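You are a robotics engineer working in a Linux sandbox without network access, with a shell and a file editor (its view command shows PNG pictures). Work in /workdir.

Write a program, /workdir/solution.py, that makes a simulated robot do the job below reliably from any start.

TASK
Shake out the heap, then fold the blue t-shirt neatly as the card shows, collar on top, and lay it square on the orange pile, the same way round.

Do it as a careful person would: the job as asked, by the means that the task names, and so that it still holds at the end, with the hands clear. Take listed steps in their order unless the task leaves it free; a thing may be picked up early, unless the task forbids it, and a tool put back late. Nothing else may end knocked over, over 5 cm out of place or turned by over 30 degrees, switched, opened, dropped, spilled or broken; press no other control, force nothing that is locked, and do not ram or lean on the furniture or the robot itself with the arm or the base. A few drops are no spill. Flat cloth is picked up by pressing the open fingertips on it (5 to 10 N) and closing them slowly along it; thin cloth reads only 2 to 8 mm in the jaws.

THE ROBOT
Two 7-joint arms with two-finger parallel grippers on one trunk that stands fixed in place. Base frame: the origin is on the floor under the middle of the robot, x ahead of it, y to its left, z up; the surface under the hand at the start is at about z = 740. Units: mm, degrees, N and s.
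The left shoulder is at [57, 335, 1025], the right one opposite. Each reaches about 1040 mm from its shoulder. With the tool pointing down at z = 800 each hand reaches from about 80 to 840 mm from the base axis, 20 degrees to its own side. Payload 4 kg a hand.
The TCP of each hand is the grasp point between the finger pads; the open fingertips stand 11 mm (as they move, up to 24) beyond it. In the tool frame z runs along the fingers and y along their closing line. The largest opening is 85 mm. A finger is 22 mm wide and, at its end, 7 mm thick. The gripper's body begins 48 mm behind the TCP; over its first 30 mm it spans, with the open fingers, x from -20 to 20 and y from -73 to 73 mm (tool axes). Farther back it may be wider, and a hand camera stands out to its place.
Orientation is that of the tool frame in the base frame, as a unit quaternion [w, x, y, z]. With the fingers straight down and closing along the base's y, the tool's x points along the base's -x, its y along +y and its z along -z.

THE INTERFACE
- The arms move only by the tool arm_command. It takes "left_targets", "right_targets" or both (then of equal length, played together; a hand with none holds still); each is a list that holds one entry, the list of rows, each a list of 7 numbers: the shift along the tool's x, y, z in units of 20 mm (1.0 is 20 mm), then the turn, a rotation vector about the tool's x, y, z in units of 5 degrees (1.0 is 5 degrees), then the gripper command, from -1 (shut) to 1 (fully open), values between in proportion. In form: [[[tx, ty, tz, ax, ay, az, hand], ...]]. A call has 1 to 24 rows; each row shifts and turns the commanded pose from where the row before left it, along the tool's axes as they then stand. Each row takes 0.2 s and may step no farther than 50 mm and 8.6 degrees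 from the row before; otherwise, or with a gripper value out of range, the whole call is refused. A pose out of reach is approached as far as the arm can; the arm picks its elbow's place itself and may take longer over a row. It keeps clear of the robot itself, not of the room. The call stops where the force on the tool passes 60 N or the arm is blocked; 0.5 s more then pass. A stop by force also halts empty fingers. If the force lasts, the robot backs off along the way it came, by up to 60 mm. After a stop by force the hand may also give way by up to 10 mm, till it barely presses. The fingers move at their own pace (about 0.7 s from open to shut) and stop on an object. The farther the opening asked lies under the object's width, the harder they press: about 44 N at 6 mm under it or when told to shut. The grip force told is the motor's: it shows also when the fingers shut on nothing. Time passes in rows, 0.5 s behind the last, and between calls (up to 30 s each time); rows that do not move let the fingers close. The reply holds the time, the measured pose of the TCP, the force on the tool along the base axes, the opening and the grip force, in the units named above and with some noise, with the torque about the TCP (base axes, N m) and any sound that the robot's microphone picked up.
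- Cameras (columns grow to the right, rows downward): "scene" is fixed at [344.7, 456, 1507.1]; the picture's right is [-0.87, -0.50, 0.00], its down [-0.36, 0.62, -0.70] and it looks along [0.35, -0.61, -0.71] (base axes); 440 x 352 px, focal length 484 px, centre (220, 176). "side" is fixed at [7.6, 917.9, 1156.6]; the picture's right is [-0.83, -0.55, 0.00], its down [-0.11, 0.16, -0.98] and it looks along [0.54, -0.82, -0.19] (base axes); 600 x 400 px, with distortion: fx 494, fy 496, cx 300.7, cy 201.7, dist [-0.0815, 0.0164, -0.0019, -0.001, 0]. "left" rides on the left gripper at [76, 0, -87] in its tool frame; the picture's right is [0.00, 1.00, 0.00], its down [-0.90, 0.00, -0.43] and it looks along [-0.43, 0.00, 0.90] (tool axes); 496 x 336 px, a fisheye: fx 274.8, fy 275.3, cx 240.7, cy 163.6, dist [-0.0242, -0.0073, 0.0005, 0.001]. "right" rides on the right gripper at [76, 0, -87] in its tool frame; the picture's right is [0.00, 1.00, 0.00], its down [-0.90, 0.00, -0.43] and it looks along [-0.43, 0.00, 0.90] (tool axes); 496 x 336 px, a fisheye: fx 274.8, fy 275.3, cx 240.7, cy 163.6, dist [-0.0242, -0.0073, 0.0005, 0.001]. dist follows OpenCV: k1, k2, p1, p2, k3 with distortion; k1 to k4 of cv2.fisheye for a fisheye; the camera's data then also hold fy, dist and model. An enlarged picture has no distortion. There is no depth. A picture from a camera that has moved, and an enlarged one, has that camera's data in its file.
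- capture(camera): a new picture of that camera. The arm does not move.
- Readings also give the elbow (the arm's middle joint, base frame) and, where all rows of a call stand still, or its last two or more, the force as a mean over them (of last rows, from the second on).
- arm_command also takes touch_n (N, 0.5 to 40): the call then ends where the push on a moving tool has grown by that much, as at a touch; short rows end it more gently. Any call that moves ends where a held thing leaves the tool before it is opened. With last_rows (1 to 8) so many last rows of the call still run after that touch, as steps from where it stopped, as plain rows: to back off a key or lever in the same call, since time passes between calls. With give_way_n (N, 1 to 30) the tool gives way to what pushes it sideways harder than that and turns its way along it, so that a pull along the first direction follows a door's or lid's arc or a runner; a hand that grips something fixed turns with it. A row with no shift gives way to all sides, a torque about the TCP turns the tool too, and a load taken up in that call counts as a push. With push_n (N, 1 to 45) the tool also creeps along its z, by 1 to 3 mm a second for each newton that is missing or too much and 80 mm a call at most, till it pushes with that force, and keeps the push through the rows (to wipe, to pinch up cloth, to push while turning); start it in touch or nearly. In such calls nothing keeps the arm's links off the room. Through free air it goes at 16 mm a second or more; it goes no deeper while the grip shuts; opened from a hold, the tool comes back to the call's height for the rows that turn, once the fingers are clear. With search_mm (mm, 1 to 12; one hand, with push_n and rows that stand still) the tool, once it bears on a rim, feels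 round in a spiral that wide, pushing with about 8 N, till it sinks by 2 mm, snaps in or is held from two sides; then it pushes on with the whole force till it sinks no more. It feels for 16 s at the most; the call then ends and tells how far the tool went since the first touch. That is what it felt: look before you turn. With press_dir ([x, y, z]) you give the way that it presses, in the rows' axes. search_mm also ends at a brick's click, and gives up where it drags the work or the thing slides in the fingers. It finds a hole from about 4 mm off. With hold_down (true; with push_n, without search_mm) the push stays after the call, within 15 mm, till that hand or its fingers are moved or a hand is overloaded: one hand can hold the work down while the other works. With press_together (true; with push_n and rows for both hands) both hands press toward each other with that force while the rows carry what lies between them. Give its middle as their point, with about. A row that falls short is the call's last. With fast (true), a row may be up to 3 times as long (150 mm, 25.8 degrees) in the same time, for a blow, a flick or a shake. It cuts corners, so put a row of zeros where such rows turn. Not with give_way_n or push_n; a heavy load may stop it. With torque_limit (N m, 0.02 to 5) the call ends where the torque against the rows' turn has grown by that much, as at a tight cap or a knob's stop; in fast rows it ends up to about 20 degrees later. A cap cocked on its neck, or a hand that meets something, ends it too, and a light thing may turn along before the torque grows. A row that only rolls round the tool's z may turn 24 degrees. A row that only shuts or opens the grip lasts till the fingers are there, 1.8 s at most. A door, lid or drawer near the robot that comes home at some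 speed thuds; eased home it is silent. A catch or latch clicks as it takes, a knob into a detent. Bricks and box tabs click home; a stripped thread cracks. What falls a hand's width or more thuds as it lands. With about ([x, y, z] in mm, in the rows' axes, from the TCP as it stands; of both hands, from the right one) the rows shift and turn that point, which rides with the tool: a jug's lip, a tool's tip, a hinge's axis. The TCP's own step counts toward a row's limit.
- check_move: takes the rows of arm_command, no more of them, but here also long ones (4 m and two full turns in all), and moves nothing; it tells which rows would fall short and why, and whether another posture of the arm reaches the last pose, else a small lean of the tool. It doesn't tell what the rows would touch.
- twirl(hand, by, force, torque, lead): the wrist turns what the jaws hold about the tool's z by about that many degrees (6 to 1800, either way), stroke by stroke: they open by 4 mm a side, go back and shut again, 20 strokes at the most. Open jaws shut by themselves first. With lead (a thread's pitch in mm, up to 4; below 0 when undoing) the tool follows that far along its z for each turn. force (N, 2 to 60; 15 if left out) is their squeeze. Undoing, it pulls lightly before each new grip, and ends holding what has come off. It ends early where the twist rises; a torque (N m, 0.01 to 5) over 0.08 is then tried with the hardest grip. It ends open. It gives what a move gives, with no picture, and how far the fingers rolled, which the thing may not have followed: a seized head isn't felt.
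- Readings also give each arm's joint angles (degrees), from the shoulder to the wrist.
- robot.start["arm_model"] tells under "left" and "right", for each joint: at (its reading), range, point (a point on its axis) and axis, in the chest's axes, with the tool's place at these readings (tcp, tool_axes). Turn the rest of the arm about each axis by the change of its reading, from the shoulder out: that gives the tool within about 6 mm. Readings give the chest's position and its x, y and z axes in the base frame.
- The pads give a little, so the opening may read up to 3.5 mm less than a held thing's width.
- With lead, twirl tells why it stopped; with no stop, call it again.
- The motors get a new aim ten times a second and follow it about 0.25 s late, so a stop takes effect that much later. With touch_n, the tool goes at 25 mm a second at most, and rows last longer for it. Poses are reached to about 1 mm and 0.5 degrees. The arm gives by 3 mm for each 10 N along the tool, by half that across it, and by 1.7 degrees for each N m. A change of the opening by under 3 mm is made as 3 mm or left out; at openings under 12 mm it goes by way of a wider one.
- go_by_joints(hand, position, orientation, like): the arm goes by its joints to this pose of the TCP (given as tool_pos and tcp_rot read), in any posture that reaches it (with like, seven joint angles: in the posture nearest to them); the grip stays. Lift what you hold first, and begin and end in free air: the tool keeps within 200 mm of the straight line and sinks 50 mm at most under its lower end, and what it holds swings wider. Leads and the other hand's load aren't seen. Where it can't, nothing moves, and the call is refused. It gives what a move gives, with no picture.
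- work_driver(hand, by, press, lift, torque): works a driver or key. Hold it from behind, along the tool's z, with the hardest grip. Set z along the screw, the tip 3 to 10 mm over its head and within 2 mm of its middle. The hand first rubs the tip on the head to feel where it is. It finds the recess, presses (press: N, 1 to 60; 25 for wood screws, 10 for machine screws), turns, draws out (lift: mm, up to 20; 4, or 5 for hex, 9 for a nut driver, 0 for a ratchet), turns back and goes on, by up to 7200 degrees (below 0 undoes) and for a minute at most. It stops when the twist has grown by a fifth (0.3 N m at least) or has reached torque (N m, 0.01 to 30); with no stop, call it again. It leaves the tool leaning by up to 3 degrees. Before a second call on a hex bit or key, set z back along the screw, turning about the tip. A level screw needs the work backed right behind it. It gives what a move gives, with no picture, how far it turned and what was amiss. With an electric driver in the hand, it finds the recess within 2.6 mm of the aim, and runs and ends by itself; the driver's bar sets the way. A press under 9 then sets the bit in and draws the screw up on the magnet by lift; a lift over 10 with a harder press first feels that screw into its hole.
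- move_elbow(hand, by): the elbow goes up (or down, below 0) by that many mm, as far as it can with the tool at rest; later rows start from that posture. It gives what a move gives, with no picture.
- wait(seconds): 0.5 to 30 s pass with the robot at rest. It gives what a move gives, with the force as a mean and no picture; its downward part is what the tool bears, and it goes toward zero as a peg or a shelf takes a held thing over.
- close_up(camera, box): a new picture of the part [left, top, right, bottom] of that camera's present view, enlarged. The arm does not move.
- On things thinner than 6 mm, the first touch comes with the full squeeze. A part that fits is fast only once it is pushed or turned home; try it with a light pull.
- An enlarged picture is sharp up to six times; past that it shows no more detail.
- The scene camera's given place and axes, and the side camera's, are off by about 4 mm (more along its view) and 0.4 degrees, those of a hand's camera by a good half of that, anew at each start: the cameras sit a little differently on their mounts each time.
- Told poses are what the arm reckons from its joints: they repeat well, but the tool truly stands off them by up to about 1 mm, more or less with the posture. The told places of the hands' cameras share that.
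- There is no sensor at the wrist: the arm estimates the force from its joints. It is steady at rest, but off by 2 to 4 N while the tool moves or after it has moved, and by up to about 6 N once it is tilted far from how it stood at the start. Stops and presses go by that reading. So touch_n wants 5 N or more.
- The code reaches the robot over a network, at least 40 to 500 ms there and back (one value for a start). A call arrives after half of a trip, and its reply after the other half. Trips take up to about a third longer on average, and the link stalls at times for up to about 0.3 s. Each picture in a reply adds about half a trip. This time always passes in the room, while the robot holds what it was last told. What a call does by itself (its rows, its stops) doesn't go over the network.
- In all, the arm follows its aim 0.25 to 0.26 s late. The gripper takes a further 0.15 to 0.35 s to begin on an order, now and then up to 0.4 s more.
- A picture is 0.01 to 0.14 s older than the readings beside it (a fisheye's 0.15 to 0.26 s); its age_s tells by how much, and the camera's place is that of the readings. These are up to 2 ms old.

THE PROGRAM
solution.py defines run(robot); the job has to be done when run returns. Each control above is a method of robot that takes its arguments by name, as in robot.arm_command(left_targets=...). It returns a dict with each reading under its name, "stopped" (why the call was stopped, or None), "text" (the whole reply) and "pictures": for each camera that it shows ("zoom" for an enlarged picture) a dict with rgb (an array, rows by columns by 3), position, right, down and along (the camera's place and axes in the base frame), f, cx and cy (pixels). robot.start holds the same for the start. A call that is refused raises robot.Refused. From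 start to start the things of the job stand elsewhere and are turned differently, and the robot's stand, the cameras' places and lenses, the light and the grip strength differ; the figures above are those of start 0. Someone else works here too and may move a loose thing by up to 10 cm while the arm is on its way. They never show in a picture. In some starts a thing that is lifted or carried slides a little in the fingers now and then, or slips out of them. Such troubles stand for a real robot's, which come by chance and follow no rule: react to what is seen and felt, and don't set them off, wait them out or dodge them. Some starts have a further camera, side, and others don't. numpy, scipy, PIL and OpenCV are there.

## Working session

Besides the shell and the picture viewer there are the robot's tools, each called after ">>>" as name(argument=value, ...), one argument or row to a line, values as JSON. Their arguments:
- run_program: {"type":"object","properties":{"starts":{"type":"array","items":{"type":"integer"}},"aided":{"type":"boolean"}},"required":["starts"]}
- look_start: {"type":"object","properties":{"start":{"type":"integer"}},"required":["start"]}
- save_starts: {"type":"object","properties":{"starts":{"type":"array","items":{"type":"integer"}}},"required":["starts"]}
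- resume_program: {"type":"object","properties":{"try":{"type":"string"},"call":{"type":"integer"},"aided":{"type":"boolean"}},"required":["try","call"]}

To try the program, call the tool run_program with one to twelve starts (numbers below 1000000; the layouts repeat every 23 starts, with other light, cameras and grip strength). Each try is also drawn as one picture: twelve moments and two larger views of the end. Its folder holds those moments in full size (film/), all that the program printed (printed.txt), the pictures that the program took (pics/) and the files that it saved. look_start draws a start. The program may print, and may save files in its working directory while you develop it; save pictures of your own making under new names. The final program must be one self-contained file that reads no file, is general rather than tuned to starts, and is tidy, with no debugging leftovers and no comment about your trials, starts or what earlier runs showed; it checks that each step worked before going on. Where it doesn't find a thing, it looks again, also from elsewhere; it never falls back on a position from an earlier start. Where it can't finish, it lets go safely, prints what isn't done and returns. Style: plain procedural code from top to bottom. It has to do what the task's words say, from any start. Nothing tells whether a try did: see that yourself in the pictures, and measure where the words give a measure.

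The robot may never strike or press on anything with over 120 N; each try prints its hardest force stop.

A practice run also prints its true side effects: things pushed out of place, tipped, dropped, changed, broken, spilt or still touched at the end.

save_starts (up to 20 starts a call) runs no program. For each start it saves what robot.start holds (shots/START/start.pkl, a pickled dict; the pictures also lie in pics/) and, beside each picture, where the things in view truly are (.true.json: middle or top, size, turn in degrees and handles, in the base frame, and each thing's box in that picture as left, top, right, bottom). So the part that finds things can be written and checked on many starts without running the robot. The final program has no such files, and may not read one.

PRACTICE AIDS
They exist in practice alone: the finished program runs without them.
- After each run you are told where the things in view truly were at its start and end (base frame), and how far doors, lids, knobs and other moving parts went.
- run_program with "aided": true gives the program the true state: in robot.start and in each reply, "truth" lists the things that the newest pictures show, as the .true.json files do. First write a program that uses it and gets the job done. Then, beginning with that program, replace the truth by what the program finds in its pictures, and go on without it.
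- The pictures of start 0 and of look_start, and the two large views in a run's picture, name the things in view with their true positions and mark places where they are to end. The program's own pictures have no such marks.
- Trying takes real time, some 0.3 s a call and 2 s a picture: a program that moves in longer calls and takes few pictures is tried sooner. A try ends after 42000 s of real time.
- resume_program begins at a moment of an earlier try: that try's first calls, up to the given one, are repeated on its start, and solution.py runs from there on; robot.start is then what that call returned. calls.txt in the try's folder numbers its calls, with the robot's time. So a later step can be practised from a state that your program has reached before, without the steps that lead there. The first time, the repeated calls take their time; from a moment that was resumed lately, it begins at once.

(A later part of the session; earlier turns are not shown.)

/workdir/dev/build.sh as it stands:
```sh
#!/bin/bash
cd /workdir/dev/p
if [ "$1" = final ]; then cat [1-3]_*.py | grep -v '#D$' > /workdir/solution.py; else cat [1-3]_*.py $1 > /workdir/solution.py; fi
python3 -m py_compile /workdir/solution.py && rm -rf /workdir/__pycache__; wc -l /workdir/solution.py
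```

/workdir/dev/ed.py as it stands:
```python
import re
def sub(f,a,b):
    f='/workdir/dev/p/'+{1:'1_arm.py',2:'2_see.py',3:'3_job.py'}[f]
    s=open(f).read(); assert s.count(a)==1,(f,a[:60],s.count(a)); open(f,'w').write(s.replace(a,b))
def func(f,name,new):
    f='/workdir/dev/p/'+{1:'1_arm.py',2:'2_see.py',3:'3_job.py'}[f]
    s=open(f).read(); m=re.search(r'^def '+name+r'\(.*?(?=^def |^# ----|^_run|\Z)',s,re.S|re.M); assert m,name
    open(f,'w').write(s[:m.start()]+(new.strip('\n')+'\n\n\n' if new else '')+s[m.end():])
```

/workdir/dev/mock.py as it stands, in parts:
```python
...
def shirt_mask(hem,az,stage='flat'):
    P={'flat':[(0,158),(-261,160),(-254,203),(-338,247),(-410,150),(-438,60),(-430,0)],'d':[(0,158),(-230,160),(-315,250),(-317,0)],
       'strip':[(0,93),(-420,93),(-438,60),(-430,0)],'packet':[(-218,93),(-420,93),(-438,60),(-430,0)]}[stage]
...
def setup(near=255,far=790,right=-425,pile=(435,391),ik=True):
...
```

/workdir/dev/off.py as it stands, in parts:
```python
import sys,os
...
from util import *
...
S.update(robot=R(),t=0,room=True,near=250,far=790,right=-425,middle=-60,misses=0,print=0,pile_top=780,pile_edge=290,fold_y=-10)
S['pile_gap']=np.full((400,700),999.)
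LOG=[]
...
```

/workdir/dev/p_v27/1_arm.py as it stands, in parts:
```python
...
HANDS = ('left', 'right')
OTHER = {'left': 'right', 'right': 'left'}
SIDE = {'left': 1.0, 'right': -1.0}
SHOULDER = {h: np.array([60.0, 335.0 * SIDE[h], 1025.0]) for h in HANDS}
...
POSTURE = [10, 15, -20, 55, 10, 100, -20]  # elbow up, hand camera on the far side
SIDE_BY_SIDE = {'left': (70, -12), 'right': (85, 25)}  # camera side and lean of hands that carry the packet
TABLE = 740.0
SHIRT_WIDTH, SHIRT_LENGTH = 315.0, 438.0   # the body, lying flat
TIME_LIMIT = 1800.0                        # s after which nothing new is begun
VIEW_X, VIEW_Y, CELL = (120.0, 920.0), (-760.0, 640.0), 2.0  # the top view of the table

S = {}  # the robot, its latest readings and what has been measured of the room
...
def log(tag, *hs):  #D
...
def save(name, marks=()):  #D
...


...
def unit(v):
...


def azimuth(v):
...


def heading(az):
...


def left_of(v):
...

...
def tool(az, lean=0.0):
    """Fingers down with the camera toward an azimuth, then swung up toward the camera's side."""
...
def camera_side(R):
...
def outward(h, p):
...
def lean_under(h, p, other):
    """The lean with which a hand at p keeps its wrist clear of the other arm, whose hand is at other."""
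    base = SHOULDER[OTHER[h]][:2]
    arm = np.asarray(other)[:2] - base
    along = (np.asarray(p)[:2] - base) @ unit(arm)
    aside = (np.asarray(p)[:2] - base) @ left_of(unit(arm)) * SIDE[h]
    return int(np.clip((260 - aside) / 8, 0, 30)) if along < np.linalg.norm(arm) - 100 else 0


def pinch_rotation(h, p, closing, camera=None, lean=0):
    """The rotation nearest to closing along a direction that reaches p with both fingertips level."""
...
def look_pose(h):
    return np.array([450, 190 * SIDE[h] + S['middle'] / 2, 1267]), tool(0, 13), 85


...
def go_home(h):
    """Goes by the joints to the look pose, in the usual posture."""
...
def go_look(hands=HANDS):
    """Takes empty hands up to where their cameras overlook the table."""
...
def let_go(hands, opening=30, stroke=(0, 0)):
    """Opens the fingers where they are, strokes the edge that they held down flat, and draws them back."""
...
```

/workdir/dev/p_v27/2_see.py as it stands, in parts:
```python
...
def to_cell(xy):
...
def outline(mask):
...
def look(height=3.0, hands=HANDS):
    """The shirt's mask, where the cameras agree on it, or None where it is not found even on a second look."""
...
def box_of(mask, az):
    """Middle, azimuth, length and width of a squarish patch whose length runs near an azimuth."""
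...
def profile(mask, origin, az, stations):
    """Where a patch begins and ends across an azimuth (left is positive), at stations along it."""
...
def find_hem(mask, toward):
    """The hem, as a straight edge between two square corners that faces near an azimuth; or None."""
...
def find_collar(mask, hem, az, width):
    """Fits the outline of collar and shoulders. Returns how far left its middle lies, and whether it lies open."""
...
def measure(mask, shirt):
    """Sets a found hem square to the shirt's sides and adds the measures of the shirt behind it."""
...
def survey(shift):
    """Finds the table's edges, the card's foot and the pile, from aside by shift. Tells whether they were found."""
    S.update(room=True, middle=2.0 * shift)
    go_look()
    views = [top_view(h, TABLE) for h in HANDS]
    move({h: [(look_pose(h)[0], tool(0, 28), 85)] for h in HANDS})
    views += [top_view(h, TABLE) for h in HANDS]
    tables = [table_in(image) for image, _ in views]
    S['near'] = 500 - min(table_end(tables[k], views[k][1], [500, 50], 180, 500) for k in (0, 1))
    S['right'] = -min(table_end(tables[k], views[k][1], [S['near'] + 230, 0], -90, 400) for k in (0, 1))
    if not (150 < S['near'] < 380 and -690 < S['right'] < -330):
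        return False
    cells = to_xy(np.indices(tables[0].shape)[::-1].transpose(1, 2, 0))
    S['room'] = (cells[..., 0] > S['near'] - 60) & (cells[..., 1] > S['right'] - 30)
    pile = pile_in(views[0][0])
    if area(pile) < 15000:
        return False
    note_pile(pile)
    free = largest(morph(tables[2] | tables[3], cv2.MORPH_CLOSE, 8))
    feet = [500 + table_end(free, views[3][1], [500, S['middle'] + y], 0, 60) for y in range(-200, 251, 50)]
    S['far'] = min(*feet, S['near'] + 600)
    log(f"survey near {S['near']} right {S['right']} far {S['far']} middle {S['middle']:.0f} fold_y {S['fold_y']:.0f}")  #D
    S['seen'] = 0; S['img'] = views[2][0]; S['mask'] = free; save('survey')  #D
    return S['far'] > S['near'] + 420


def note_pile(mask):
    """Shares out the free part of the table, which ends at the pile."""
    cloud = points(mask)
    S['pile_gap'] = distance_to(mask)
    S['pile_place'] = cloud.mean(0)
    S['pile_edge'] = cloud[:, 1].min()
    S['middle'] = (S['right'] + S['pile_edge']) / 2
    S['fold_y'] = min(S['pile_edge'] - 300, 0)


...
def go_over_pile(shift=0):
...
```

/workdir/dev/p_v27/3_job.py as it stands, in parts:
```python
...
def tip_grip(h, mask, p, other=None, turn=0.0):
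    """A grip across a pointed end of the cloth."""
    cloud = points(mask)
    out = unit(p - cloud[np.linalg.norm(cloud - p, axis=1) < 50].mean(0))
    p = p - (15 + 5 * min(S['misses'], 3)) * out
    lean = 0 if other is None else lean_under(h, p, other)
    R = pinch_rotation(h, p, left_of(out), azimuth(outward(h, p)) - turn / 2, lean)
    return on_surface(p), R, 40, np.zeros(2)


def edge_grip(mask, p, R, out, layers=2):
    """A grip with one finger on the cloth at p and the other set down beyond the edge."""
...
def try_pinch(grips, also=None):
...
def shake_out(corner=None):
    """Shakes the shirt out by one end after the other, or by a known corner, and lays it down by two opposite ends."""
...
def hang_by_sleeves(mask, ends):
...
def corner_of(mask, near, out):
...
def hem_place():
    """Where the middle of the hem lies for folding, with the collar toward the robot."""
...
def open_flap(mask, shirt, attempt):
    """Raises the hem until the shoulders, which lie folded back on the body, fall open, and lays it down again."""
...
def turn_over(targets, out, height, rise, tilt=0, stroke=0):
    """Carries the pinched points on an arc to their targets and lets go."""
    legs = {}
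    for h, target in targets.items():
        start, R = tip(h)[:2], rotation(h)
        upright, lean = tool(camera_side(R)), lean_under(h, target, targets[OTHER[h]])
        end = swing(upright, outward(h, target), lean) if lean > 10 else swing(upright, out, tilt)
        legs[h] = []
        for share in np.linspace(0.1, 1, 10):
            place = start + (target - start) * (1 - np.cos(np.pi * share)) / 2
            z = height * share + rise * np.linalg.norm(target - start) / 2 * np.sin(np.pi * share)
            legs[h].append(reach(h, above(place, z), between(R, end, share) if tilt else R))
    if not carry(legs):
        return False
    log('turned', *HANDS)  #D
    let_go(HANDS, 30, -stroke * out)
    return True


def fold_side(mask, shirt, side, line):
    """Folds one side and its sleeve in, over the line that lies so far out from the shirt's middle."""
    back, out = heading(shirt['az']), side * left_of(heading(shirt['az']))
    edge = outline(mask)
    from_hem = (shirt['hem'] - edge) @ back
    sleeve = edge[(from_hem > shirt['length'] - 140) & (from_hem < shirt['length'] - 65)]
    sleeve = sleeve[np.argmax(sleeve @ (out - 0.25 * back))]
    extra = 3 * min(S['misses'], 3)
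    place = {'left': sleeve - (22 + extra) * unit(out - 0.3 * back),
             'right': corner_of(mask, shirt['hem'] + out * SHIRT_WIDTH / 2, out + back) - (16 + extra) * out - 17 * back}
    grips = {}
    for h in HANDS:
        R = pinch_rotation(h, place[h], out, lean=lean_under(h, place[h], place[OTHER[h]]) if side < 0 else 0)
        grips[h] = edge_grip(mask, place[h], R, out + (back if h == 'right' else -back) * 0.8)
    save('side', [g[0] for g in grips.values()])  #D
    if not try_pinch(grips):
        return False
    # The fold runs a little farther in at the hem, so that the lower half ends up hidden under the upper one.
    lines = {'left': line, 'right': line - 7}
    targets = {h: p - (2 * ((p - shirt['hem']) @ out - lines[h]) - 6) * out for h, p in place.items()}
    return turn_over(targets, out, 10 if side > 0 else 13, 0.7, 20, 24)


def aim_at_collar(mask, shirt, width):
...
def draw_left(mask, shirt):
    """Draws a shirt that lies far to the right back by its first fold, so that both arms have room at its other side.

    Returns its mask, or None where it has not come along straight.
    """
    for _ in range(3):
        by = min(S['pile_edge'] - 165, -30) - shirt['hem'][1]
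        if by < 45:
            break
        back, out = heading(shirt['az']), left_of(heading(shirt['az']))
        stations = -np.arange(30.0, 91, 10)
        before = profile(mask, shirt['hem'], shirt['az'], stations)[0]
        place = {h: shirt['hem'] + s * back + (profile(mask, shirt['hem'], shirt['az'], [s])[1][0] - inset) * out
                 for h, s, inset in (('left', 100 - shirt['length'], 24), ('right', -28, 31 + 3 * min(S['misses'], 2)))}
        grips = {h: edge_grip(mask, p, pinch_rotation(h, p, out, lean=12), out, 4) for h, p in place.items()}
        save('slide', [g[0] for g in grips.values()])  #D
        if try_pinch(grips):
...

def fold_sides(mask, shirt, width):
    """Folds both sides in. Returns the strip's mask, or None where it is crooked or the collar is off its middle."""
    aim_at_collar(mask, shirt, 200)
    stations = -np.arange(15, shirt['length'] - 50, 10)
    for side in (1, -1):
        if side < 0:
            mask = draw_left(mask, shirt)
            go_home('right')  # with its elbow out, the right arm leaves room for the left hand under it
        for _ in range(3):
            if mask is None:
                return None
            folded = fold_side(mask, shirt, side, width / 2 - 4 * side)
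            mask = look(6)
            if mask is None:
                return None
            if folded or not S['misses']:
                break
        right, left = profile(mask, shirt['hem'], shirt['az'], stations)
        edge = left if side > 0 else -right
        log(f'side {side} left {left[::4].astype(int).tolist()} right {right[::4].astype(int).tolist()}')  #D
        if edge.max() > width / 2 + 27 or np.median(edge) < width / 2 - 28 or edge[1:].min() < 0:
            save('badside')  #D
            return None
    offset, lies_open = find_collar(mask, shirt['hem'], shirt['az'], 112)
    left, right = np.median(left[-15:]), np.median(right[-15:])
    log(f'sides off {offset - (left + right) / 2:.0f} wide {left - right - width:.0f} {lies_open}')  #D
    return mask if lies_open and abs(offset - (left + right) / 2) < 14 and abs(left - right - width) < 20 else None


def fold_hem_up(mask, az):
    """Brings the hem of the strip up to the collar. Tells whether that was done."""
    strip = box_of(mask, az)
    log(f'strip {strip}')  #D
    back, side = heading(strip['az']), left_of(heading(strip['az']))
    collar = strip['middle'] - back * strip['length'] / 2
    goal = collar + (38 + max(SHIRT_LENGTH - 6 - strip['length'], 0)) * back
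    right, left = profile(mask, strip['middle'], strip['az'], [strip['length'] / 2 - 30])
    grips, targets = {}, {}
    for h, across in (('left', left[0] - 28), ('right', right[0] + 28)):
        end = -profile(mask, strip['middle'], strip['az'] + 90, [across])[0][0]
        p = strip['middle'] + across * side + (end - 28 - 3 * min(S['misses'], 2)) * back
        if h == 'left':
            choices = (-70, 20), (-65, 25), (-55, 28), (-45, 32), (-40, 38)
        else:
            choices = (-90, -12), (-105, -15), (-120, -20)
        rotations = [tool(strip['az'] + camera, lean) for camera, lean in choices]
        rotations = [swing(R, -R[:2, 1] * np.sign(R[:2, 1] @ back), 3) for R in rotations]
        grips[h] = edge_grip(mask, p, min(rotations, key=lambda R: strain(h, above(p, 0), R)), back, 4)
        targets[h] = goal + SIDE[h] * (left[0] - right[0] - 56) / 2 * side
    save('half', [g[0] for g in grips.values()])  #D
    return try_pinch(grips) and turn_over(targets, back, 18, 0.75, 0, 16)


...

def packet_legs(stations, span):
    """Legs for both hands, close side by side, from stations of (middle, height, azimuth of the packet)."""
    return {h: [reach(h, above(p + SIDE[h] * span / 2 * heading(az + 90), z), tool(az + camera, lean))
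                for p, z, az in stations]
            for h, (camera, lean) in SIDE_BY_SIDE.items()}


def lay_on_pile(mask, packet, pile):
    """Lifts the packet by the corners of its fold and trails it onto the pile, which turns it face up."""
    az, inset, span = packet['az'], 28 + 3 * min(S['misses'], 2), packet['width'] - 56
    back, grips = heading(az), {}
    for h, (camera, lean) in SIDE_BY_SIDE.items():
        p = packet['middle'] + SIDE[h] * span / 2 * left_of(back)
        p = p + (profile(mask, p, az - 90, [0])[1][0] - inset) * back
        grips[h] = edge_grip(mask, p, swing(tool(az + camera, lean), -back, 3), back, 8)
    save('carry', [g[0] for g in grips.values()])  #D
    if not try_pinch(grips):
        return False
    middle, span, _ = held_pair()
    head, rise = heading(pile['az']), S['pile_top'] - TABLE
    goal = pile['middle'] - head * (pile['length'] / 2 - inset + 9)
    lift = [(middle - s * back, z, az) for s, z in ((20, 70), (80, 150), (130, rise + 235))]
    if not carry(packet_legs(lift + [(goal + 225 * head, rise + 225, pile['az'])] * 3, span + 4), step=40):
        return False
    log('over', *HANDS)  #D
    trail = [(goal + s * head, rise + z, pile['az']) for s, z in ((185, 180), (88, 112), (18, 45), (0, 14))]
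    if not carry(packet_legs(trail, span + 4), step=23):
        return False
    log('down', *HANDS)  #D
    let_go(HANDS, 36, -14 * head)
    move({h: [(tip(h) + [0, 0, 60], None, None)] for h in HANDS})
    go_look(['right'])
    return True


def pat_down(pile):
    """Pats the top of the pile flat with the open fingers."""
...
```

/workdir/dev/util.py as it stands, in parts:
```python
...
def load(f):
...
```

View /tmp/a.png

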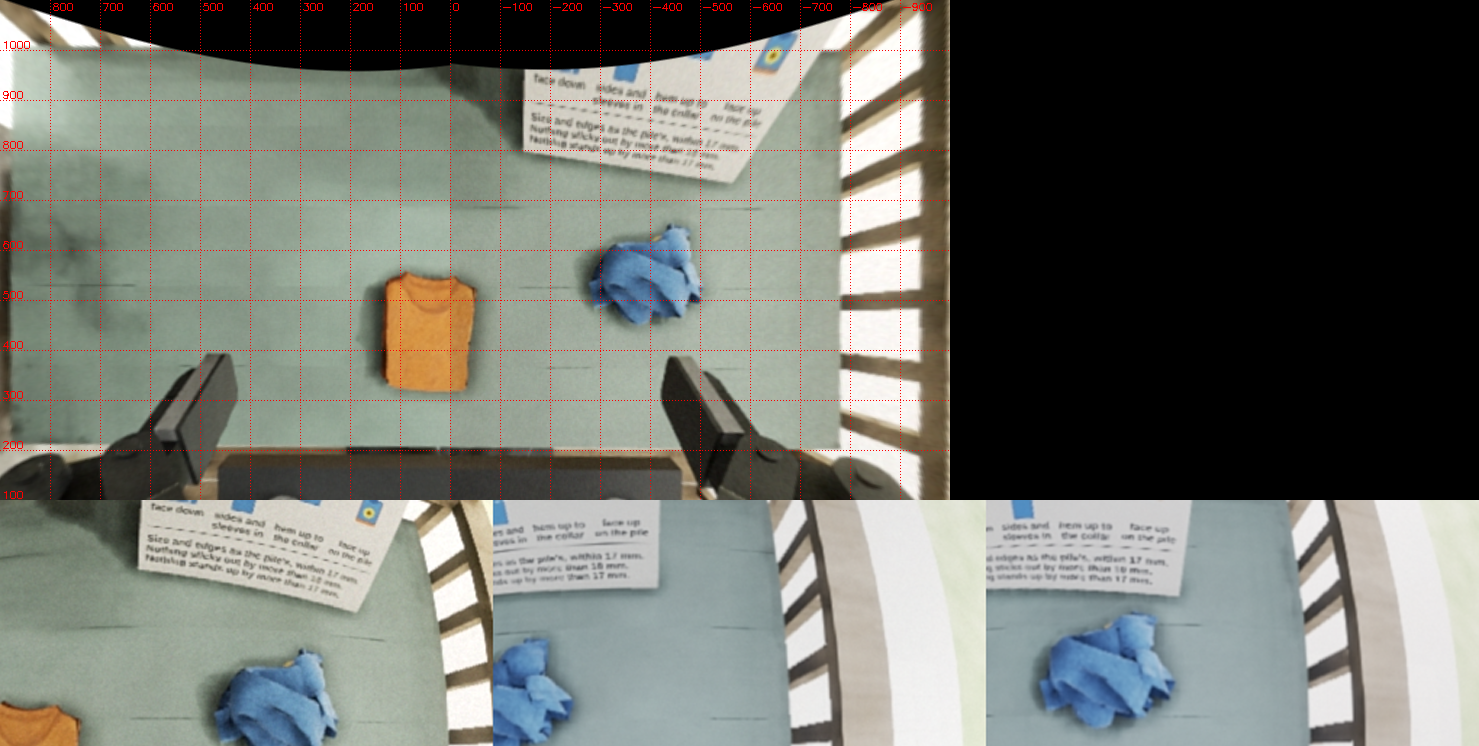

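```bash
cd /workdir/dev; python3 - <<'E'
from ed import *
sub(1,"(-760.0, 640.0)","(-900.0, 640.0)")
sub(1,"190 * SIDE[h] + S['middle'] / 2, 1267]","190 * SIDE[h] + max(S['middle'] / 2, -130), 1267]")
sub(1,"SIDE_BY_SIDE = {'left': (70, -12), 'right': (85, 25)}  # camera side and lean of hands that carry the packet\n","")
sub(2,"-690 < S['right'] < -330","-880 < S['right'] < -330")
sub(2,"""    S['middle'] = (S['right'] + S['pile_edge']) / 2
""","""    S['middle'] = max((S['right'] + S['pile_edge']) / 2, min(S['pile_edge'] - 315, -270))
""")
sub(3,"""        upright, lean = tool(camera_side(R)), lean_under(h, target, targets[OTHER[h]])
""","""        upright, lean = tool(camera_side(R)), lean_under(h, target, targets.get(OTHER[h]))
""")
sub(3,"    let_go(HANDS, 30, -stroke * out)","    let_go(targets, 30, -stroke * out)")
sub(1,"""    base = SHOULDER[OTHER[h]][:2]
""","""    if other is None:
        return 0
    base = SHOULDER[OTHER[h]][:2]
""")
sub(3,"""    lean = 0 if other is None else lean_under(h, p, other)
    R = pinch_rotation(h, p, left_of(out), azimuth(outward(h, p)) - turn / 2, lean)
""","""    R = pinch_rotation(h, p, left_of(out), azimuth(outward(h, p)) - turn / 2, lean_under(h, p, other))
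""")
func(3,'fold_side','''def side_places(mask, shirt, side):
    """Where the sleeve and the hem's corner are pinched to fold one side in."""
    back, out = heading(shirt['az']), side * left_of(heading(shirt['az']))
    edge = outline(mask)
    from_hem = (shirt['hem'] - edge) @ back
    sleeve = edge[(from_hem > shirt['length'] - 140) & (from_hem < shirt['length'] - 65)]
    corner = corner_of(mask, shirt['hem'] + out * SHIRT_WIDTH / 2, out + back)
    extra = 3 * min(S['misses'], 3)
    return {'sleeve': sleeve[np.argmax(sleeve @ (out - 0.25 * back))] - (22 + extra) * unit(out - 0.3 * back),
            'hem': corner - (16 + extra) * out - 17 * back}


def fold_side(mask, flat, shirt, side, line, parts):
    """Folds a side's parts (hand -> 'sleeve' or 'hem') in, over the line that lies so far out from the middle.

    flat is the mask in which these parts still lay spread out.
    """
    back, out = heading(shirt['az']), side * left_of(heading(shirt['az']))
    now, before = side_places(mask, shirt, side), side_places(flat, shirt, side)
    grips, targets = {}, {}
    for h, part in parts.items():
        lean = lean_under(h, now[part], now.get(parts.get(OTHER[h]))) if side < 0 else 0
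        R = pinch_rotation(h, now[part], out, lean=lean)
        grips[h] = edge_grip(mask, now[part], R, out + (back if part == 'hem' else -back) * 0.8)
        # The fold runs a little farther in at the hem, so that the lower half ends up hidden under the upper one.
        beyond = (before[part] - shirt['hem']) @ out - (line - 7 if part == 'hem' else line)
        targets[h] = before[part] - (2 * beyond - 6) * out
    save('side', [g[0] for g in grips.values()] + list(targets.values()))  #D
    return try_pinch(grips) and turn_over(targets, out, 10 if side > 0 else 13, 0.7, 20, 24)
''')
sub(3,"""        by = min(S['pile_edge'] - 165, -30) - shirt['hem'][1]
        if by < 45:
""","""        goal = min(S['pile_edge'] - 165, -30)
        by = goal - shirt['hem'][1]
        if by < 45 or goal < -100:
""")
func(3,'fold_sides','''def fold_sides(mask, shirt, width):
    """Folds both sides in. Returns the strip's mask, or None where it is crooked or the collar is off its middle."""
    aim_at_collar(mask, shirt, 200)
    stations = -np.arange(15, shirt['length'] - 50, 10)
    for side in (1, -1):
        steps = [{'left': 'sleeve', 'right': 'hem'}]
        if side < 0:
            mask = draw_left(mask, shirt)
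            go_home('right')  # with its elbow out, the right arm leaves room for the left hand under it
            if shirt['hem'][1] < -125:  # out of the left hand's reach
                steps = [{'right': 'hem'}, {'right': 'sleeve'}]
                if S.get('variant'): steps = steps[::-1]  #D
        flat = mask
        for parts in steps:
            for _ in range(3):
                if mask is None:
                    return None
                folded = fold_side(mask, flat if len(steps) > 1 else mask, shirt, side, width / 2 - 4 * side, parts)
                mask = look(6)
                if folded or not S['misses']:
                    break
        if mask is None:
            return None
        right, left = profile(mask, shirt['hem'], shirt['az'], stations)
        edge = left if side > 0 else -right
        log(f'side {side} left {left[::4].astype(int).tolist()} right {right[::4].astype(int).tolist()}')  #D
        if edge.max() > width / 2 + 27 or np.median(edge) < width / 2 - 28 or edge[1:].min() < 0:
            save('badside')  #D
            return None
    offset, lies_open = find_collar(mask, shirt['hem'], shirt['az'], 112)
    left, right = np.median(left[-15:]), np.median(right[-15:])
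    log(f'sides off {offset - (left + right) / 2:.0f} wide {left - right - width:.0f} {lies_open}'); save('strip')  #D
    return mask if lies_open and abs(offset - (left + right) / 2) < 14 and abs(left - right - width) < 20 else None
''')
sub(3,"choices = (-70, 20), (-65, 25), (-55, 28), (-45, 32), (-40, 38)","choices = (-70, 20), (-65, 25), (-55, 28), (-65, 34), (-60, 39), (-55, 43), (-45, 43)")
sub(3,'''def packet_legs(stations, span):
    """Legs for both hands, close side by side, from stations of (middle, height, azimuth of the packet)."""
''','''def side_by_side(packet):
    """The camera side and the lean of each hand, with which the two have room close beside each other."""
    if packet['middle'][1] < -150:
        return {'left': (-85, 25), 'right': (-70, -12)}
    return {'left': (70, -12), 'right': (85, 25)}


def packet_legs(packet, stations, span):
    """Legs for both hands that carry the packet, from stations of (middle, height, azimuth of the packet)."""
''')
sub(3,"            for h, (camera, lean) in SIDE_BY_SIDE.items()}","            for h, (camera, lean) in side_by_side(packet).items()}")
sub(3,"    for h, (camera, lean) in SIDE_BY_SIDE.items():","    for h, (camera, lean) in side_by_side(packet).items():")
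sub(3,"packet_legs(lift + ","packet_legs(packet, lift + ")
sub(3,"packet_legs(trail, ","packet_legs(packet, trail, ")
E
sed -i 's/(400,700)/(400,770)/g' mock.py off.py; ./build.sh
cat > /tmp/t3.py <<'E'
import sys; sys.path.insert(0,'/workdir/dev')
from mock import *
py=float(sys.argv[1]); near=float(sys.argv[2]); what=sys.argv[3]
r=setup(near=near,far=near+525,right=py-820,pile=(near+230,py)); S['lost']=False
print('middle',S['middle'],'fold_y',S['fold_y'],hem_place())
d='/workdir/runs/026_start83'
def shifted(n,dy):
    m=np.array(Image.open(d+f'/m{n:03d}.png'))>0; m=np.pad(m,((0,0),(0,70))); return np.roll(m,(int((256-near)/2),int(-dy/2)),(0,1))
Q=[]
def lk(*a,**k):
    go_look(k.get('hands',HANDS)); return Q.pop(0)
X.look=lk
H=hem_place()
if 's' in what:
    Q[:]=[shifted(n,py-295) for n in (15,23,31,38)]
    print(shake_out()); go_look(); print(hang_by_sleeves(shifted(46,S['middle']+160),S['dropped'])); go_look()
    m=shirt_mask(H,0,'d'); print(open_flap(m,measure(m,find_hem(m,0)),0)); go_look()
if 'f' in what:
    def half(hem,az):
        P=np.array([(0,85),(-420,90),(-438,60),(-430,0),(-438,-60),(-410,-150),(-338,-247),(-254,-203),(-261,-160),(0,-158)],float)
        xy=np.array(hem)+P@np.array([heading(az),left_of(heading(az))])
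        m=np.zeros((400,770),np.uint8); cv2.fillPoly(m,[np.rint(to_cell(xy)*8).astype(np.int32)],1,shift=3); return m>0
    Q[:]=[half(H,0),half(H,0),shirt_mask(H,0,'strip')]
    print(fold_sides(shirt_mask(H,0),dict(hem=H,az=0.,length=430),178) is not None)
    print(fold_hem_up(shirt_mask(H,0,'strip'),0)); go_look()
    pk=box_of(shirt_mask(H,0,'packet'),0); pile=dict(middle=np.array([near+230,py]),az=float(sys.argv[4]),length=218,width=178)
    go_over_pile(); go_look(); print(lay_on_pile(shirt_mask(H,0,'packet'),pk,pile)); pat_down(pile); go_over_pile()
E
python3 /tmp/t3.py 42 205 sf -3 2>&1 | cut -c1-230
```

```text
1222 /workdir/solution.py
  call 1 rows 5 t2 l[445,60,1290] j[32,23,-20,34,19,115,-41] r[445,-320,1290] j[-7,6,-10,57,2,105,-3] gap 380 j6min 105 j7max 41 
middle -361.0 fold_y -346.0 [ 688. -346.]
  call 2 rows 1 t3 l[440,106,1280] j[25,16,-19,47,15,108,-39] r[453,-324,1267] j[-8,6,-10,61,2,101,-3] gap 428 j6min 101 j7max 39 
  call 3 rows 24 t8 l[394,568,1173] j[-20,2,21,83,-6,81,21] r[632,-418,763] j[-10,54,-2,76,2,50,-18] gap 477 j6min 50 j7max 35 
pinch
  call 4 rows 16 t12 r[587,-141,1325] j[-20,8,-28,69,-30,63,43] gap 696 j6min 55 j7max 43 
  call 5 rows 12 t15 r[587,-141,1325] j[-18,8,-25,69,-30,63,43] gap 694 j6min 63 j7max 43 
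hang
  call 6 rows 18 t19 r[395,-718,786] j[-47,45,3,92,-4,44,97] gap 695 j6min 44 j7max 97 
  call 7 rows 7 t22 r[395,-718,829] j[-47,41,4,90,-3,49,97] gap 898 j6min 44 j7max 97 
  call 8 rows 19 t26 l[445,60,1290] j[34,22,-16,34,17,114,-40] r[445,-320,1290] j[2,5,1,57,0,105,-1] gap 380 j6min 54 j7max 97 
  call 9 rows 1 t27 l[440,106,1280] j[27,15,-16,47,14,108,-38] r[445,-323,1267] j[1,4,1,63,0,101,2] gap 429 j6min 101 j7max 38 
  call 10 rows 24 t32 l[394,568,1173] j[-16,2,24,83,-6,81,21] r[455,-373,763] j[-8,38,-2,116,3,26,64] gap 477 j6min 26 j7max 64 
pinch
  call 11 rows 16 t36 r[587,-141,1325] j[-8,7,-13,70,-33,64,45] gap 685 j6min 33 j7max 67 
  call 12 rows 12 t39 r[587,-141,1325] j[-7,7,-11,70,-34,64,45] gap 683 j6min 64 j7max 45 
hang
  call 13 rows 18 t44 r[395,-718,786] j[-41,45,14,92,-14,44,106] gap 684 j6min 44 j7max 106 
  call 14 rows 7 t46 r[395,-718,829] j[-40,41,15,90,-13,50,105] gap 882 j6min 44 j7max 106 
  call 15 rows 19 t50 l[445,60,1290] j[35,22,-13,34,16,114,-39] r[445,-320,1290] j[14,5,15,57,-1,105,0] gap 380 j6min 54 j7max 104 
  call 16 rows 1 t51 l[440,106,1280] j[29,15,-12,47,13,108,-37] r[445,-318,1267] j[14,4,15,63,-1,101,3] gap 424 j6min 101 j7max 37 
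  call 17 rows 24 t57 l[394,568,1173] j[-13,2,28,83,-6,81,21] r[455,-277,763] j[9,38,3,116,-4,26,60] gap 469 j6min 26 j7max 60 
pinch
  call 18 rows 15 t60 r[587,-141,1325] j[3,7,1,70,-36,65,47] gap 664 j6min 33 j7max 61 
  call 19 rows 12 t64 r[587,-141,1325] j[4,7,2,70,-36,65,47] gap 673 j6min 65 j7max 47 
hang
  call 20 rows 18 t68 r[395,-718,786] j[-35,46,23,92,-23,46,113] gap 675 j6min 46 j7max 113 
  call 21 rows 13 t71 l[445,60,1290] j[36,22,-10,34,14,114,-38] gap 587 j6min 81 j7max 38 
  call 22 rows 22 t76 l[551,-299,763] j[36,77,-35,35,17,54,45] gap 467 j6min 53 j7max 45 
pinch
  call 23 rows 15 t80 l[707,-141,1168] j[29,44,-24,35,22,61,28] r[710,-568,1172] j[-14,39,22,33,-17,84,92] gap 373 j6min 49 j7max 112 
  call 24 rows 3 t81 l[707,-94,1168] j[22,39,-26,45,20,56,31] r[710,-615,1172] j[-20,44,21,24,-20,89,94] gap 453 j6min 56 j7max 94 
stretched
  call 25 rows 17 t85 l[320,-115,774] j[48,48,-19,91,21,44,-12] r[320,-606,774] j[-36,36,15,119,-19,27,131] gap 382 j6min 27 j7max 131 
laid
  call 26 rows 7 t87 l[320,-115,817] j[47,44,-21,89,19,50,-11] r[320,-606,817] j[-34,30,18,118,-16,34,128] gap 429 j6min 27 j7max 131 
True
  call 27 rows 15 t91 l[445,60,1290] j[38,22,-5,35,11,114,-37] r[445,-320,1290] j[23,5,25,57,-3,105,1] gap 380 j6min 39 j7max 126 
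  call 28 rows 22 t96 l[525,-285,763] j[61,74,1,35,23,62,-70] r[263,-623,763] j[-35,38,29,124,-41,27,3] gap 314 j6min 27 j7max 70 
pinch
  call 29 rows 17 t100 l[707,-128,1168] j[33,44,-7,33,6,64,-76] r[711,-552,1172] j[-9,40,33,33,-26,87,-27] gap 348 j6min 33 j7max 76 
  call 30 rows 2 t101 l[707,-102,1168] j[30,40,-8,39,5,61,-74] r[711,-578,1172] j[-13,42,32,29,-27,89,-26] gap 439 j6min 61 j7max 75 
stretched
  call 31 rows 15 t105 l[368,-123,774] j[52,50,-7,84,7,47,-95] r[368,-569,774] j[-22,38,23,118,-28,30,13] gap 347 j6min 30 j7max 95 
laid
  call 32 rows 7 t107 l[368,-123,817] j[52,46,-7,82,7,52,-95] r[368,-569,817] j[-18,32,27,116,-24,37,10] gap 383 j6min 30 j7max 95 
True
  call 33 rows 14 t111 l[445,60,1290] j[35,22,-14,34,16,114,-39] r[445,-320,1290] j[12,5,13,57,-1,105,0] gap 367 j6min 42 j7max 94 
hem misfit 2.7 az 0.0
measure hem=[689.0, -346.0] az=0.0 misfit=3.0 length=319.0 hem_waves=0.0 side_waves=14.0 shoulders=[319.0, 319.0] sleeves=[248.0, 248.0] face_up=False
  call 34 rows 22 t116 l[657,-208,763] j[49,74,-4,35,31,56,-63] r[663,-484,764] j[-11,52,10,82,-19,36,30] gap 268 j6min 36 j7max 65 
pinch
beyond 126 extra 17
  call 35 rows 6 t118 l[532,-203,902] j[44,61,-19,35,17,79,-54] r[534,-487,903] j[-8,34,16,89,-10,59,27] gap 278 j6min 44 j7max 59 
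  call 36 rows 24 t123 l[654,-200,773] j[37,73,-18,34,20,56,-48] r[657,-486,774] j[-8,53,13,77,-15,45,25] gap 254 j6min 45 j7max 80 
laid
  call 37 rows 7 t125 l[645,-191,814] j[36,68,-18,39,20,57,-49] r[652,-485,817] j[-8,49,14,76,-14,49,24] gap 301 j6min 45 j7max 49 
True
  call 38 rows 13 t129 l[445,60,1290] j[32,23,-19,34,19,115,-40] r[445,-320,1290] j[11,5,11,57,-1,105,0] gap 308 j6min 53 j7max 52 
collar -2 misfit 3.8 slope 0.00
  call 39 rows 20 t133 l[356,-121,763] j[47,51,-17,86,19,46,-71] r[666,-204,764] j[16,52,6,83,-4,34,-10] gap 178 j6min 34 j7max 71 
pinch
  call 40 rows 10 t136 l[353,-387,771] j[62,62,-12,65,22,24,-83] r[666,-334,772] j[-21,54,-17,84,-16,35,27] gap 206 j6min 24 j7max 83 
turned
  call 41 rows 8 t138 l[345,-391,808] j[63,59,-13,64,22,28,-83] r[657,-373,811] j[-26,50,-17,83,-15,41,29] gap 299 j6min 24 j7max 83 
  call 42 rows 17 t142 l[445,60,1290] j[33,22,-17,34,18,114,-40] r[445,-320,1290] j[-7,5,-10,57,2,105,-2] gap 160 j6min 32 j7max 82 
side 1 left [85, 85, 87, 87, 87, 90, 90, 90, 90, 92] right [-158, -158, -158, -160, -160, -160, -203, -223, -245, -199]
home
  call 43 rows 21 t152 r[666,-488,764] j[-19,53,-5,80,0,36,16] gap 394 j6min 36 j7max 18 
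pinch
  call 44 rows 10 t155 r[665,-373,775] j[18,53,20,86,13,34,-19] gap 308 j6min 34 j7max 19 
turned
  call 45 rows 8 t157 r[656,-334,814] j[23,48,20,86,13,39,-22] gap 290 j6min 34 j7max 22 
  call 46 rows 13 t161 l[445,60,1290] j[33,22,-17,34,18,114,-40] r[445,-320,1290] j[11,5,11,57,-1,105,0] gap 296 j6min 43 j7max 40 
  call 47 rows 21 t165 r[356,-573,763] j[-29,38,15,119,-22,26,61] gap 401 j6min 26 j7max 62 
pinch
  call 48 rows 10 t168 r[355,-306,776] j[49,39,35,131,-5,23,-14] gap 270 j6min 23 j7max 57 
turned
  call 49 rows 8 t170 r[355,-268,816] j[58,33,39,127,-3,34,-19] gap 269 j6min 23 j7max 19 
  call 50 rows 13 t174 l[445,60,1290] j[33,22,-17,34,18,114,-40] r[445,-320,1290] j[39,5,45,58,-5,105,3] gap 293 j6min 40 j7max 40 
side -1 left [93, 93, 93, 93, 93, 94, 94, 94, 94, 94] right [-94, -94, -94, -94, -94, -94, -93, -93, -93, -93]
collar 4 misfit 3.7 slope -0.01
sides off 4 wide 9 True
True
strip {'middle': array([ 471., -347.]), 'az': np.float64(1.6020862131287423e-14), 'length': np.float64(436.00000000000006), 'width': np.float64(186.0)}
  call 51 rows 23 t179 l[656,-269,763] j[30,77,-36,39,23,39,20] r[662,-418,764] j[4,66,45,62,-52,77,-50] gap 209 j6min 39 j7max 57 
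pinch
  call 52 rows 18 t183 l[287,-272,780] j[64,49,-9,92,23,15,-25] r[292,-417,781] j[1,37,46,136,-54,42,-1] gap 195 j6min 15 j7max 51 
turned
  call 53 rows 7 t186 l[265,-255,819] j[65,43,-9,97,23,17,-27] r[278,-426,823] j[5,30,54,136,-43,47,-8] gap 195 j6min 14 j7max 27 
True
  call 54 rows 19 t190 l[445,60,1290] j[41,21,2,35,8,114,-35] r[445,-320,1290] j[37,5,42,58,-5,105,3] gap 222 j6min 21 j7max 47 
  call 55 rows 4 t192 l[467,43,1129] j[39,21,1,66,4,87,-38] gap 364 j6min 87 j7max 38 
  call 56 rows 6 t193 l[445,60,1290] j[42,21,3,35,8,114,-35] r[445,-320,1290] j[37,5,42,58,-5,105,3] gap 364 j6min 87 j7max 38 
  call 57 rows 22 t198 l[442,-272,766] j[39,62,-24,68,8,33,31] r[445,-417,766] j[6,48,39,107,-44,55,-11] gap 189 j6min 33 j7max 33 
pinch
  call 58 rows 23 t204 l[573,112,1027] j[-8,34,-31,74,-8,68,73] r[568,-37,1028] j[40,41,37,57,-35,90,-83] gap 197 j6min 34 j7max 83 
over
  call 59 rows 16 t208 l[349,123,816] j[-10,34,-35,131,-15,15,83] r[343,-25,817] j[59,33,29,117,-46,39,-70] gap 196 j6min 15 j7max 84 
down
  call 60 rows 7 t210 l[336,140,856] j[-17,26,-39,131,-17,23,84] r[332,-33,860] j[63,27,33,117,-40,43,-76] gap 196 j6min 13 j7max 84 
  call 61 rows 2 t211 l[336,140,916] j[-22,16,-42,126,-20,37,84] r[332,-33,920] j[68,21,38,113,-31,52,-85] gap 220 j6min 30 j7max 85 
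  call 62 rows 16 t215 r[445,-320,1290] j[35,5,40,58,-4,105,3] gap 224 j6min 56 j7max 89 
True
  call 63 rows 3 t216 l[379,105,900] j[2,19,-27,120,-11,33,46] gap 550 j6min 33 j7max 72 
  call 64 rows 24 t222 l[434,14,809] j[43,40,4,96,-4,44,-33] gap 389 j6min 33 j7max 34 
  call 65 rows 24 t227 l[372,73,859] j[43,27,5,111,-3,43,-33] gap 389 j6min 34 j7max 39 
  call 66 rows 8 t229 l[467,43,1129] j[43,21,8,66,2,87,-36] gap 364 j6min 48 j7max 36 
```

```bash
cd /workdir/dev; for d in ../runs/02[456]*; do grep -B1 "stack excess" $d/log.txt | grep -o "top[0-9.]*" | tr '\n' ' '; done; echo; grep -h felt ../runs/026*/log.txt | cut -c1-70 | head -4; python3 - <<'E'
import json,glob
f=sorted(glob.glob('/workdir/shots/0/pics/*.true.json'))[0]
for t in json.load(open(f)): print({k:v for k,v in t.items() if k not in('box',)})
E
```

```text
top814.0 top814.0 top812.0 top814.0 top814.0 top815.0 top815.0 top816.0 top817.0 top818.0 top815.0 top815.0 top816.0 top813.0 top814.0 top817.0 top818.0 top815.0 top813.0 top815.0 top816.0 top814.0 top813.0 top814.0 top815.0 top814.0 top813.0 top816.0 top815.0 top822.0 top815.0 
[10 30s 26r] felt l:[480,193,780] F0 w30.4 j[10,37,-11,106,11,38,-29]
[10 26s 25r] felt l:[480,202,776] F6 w30.0 j[10,37,-10,106,10,37,-26]
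[10 28s 26r] felt l:[484,206,776] F6 w30.0 j[9,38,-10,106,10,37,-25]
[10 29s 24r] felt l:[443,403,777] F5 w29.9 j[-11,33,1,116,-1,31,12]Traceback (most recent call last):
  File "<stdin>", line 3, in <module>
AttributeError: 'str' object has no attribute 'items'
```

```bash
cd /workdir; ls; ls dev | head -100; cat dev/build.sh; wc -l dev/p/*.py
```

```text
dev
pics
runs
shots
solution.py
start0
base.py
build.sh
com.py
com2.py
e1.py
e10.py
e11.py
e12.py
e2.py
e3.py
e4.py
e5.py
e6.py
e7.py
e8.py
e9.py
ed.py
end.py
final_v27.py
fold.py
judge.py
keep
kin.py
last.sh
mock.py
off.py
osurvey.py
p
p_v19
p_v20
p_v23
p_v25
p_v26
p_v27
seq.py
sm.py
stacks.py
stereo.py
strip.py
tv.py
util.py
vis.py
#!/bin/bash
cd /workdir/dev/p
if [ "$1" = final ]; then cat [1-3]_*.py | grep -v '#D$' > /workdir/solution.py; else cat [1-3]_*.py $1 > /workdir/solution.py; fi
python3 -m py_compile /workdir/solution.py && rm -rf /workdir/__pycache__; wc -l /workdir/solution.py
  312 dev/p/1_arm.py
  304 dev/p/2_see.py
  606 dev/p/3_job.py
   14 dev/p/t1.py
    5 dev/p/t2.py
 1241 total
```

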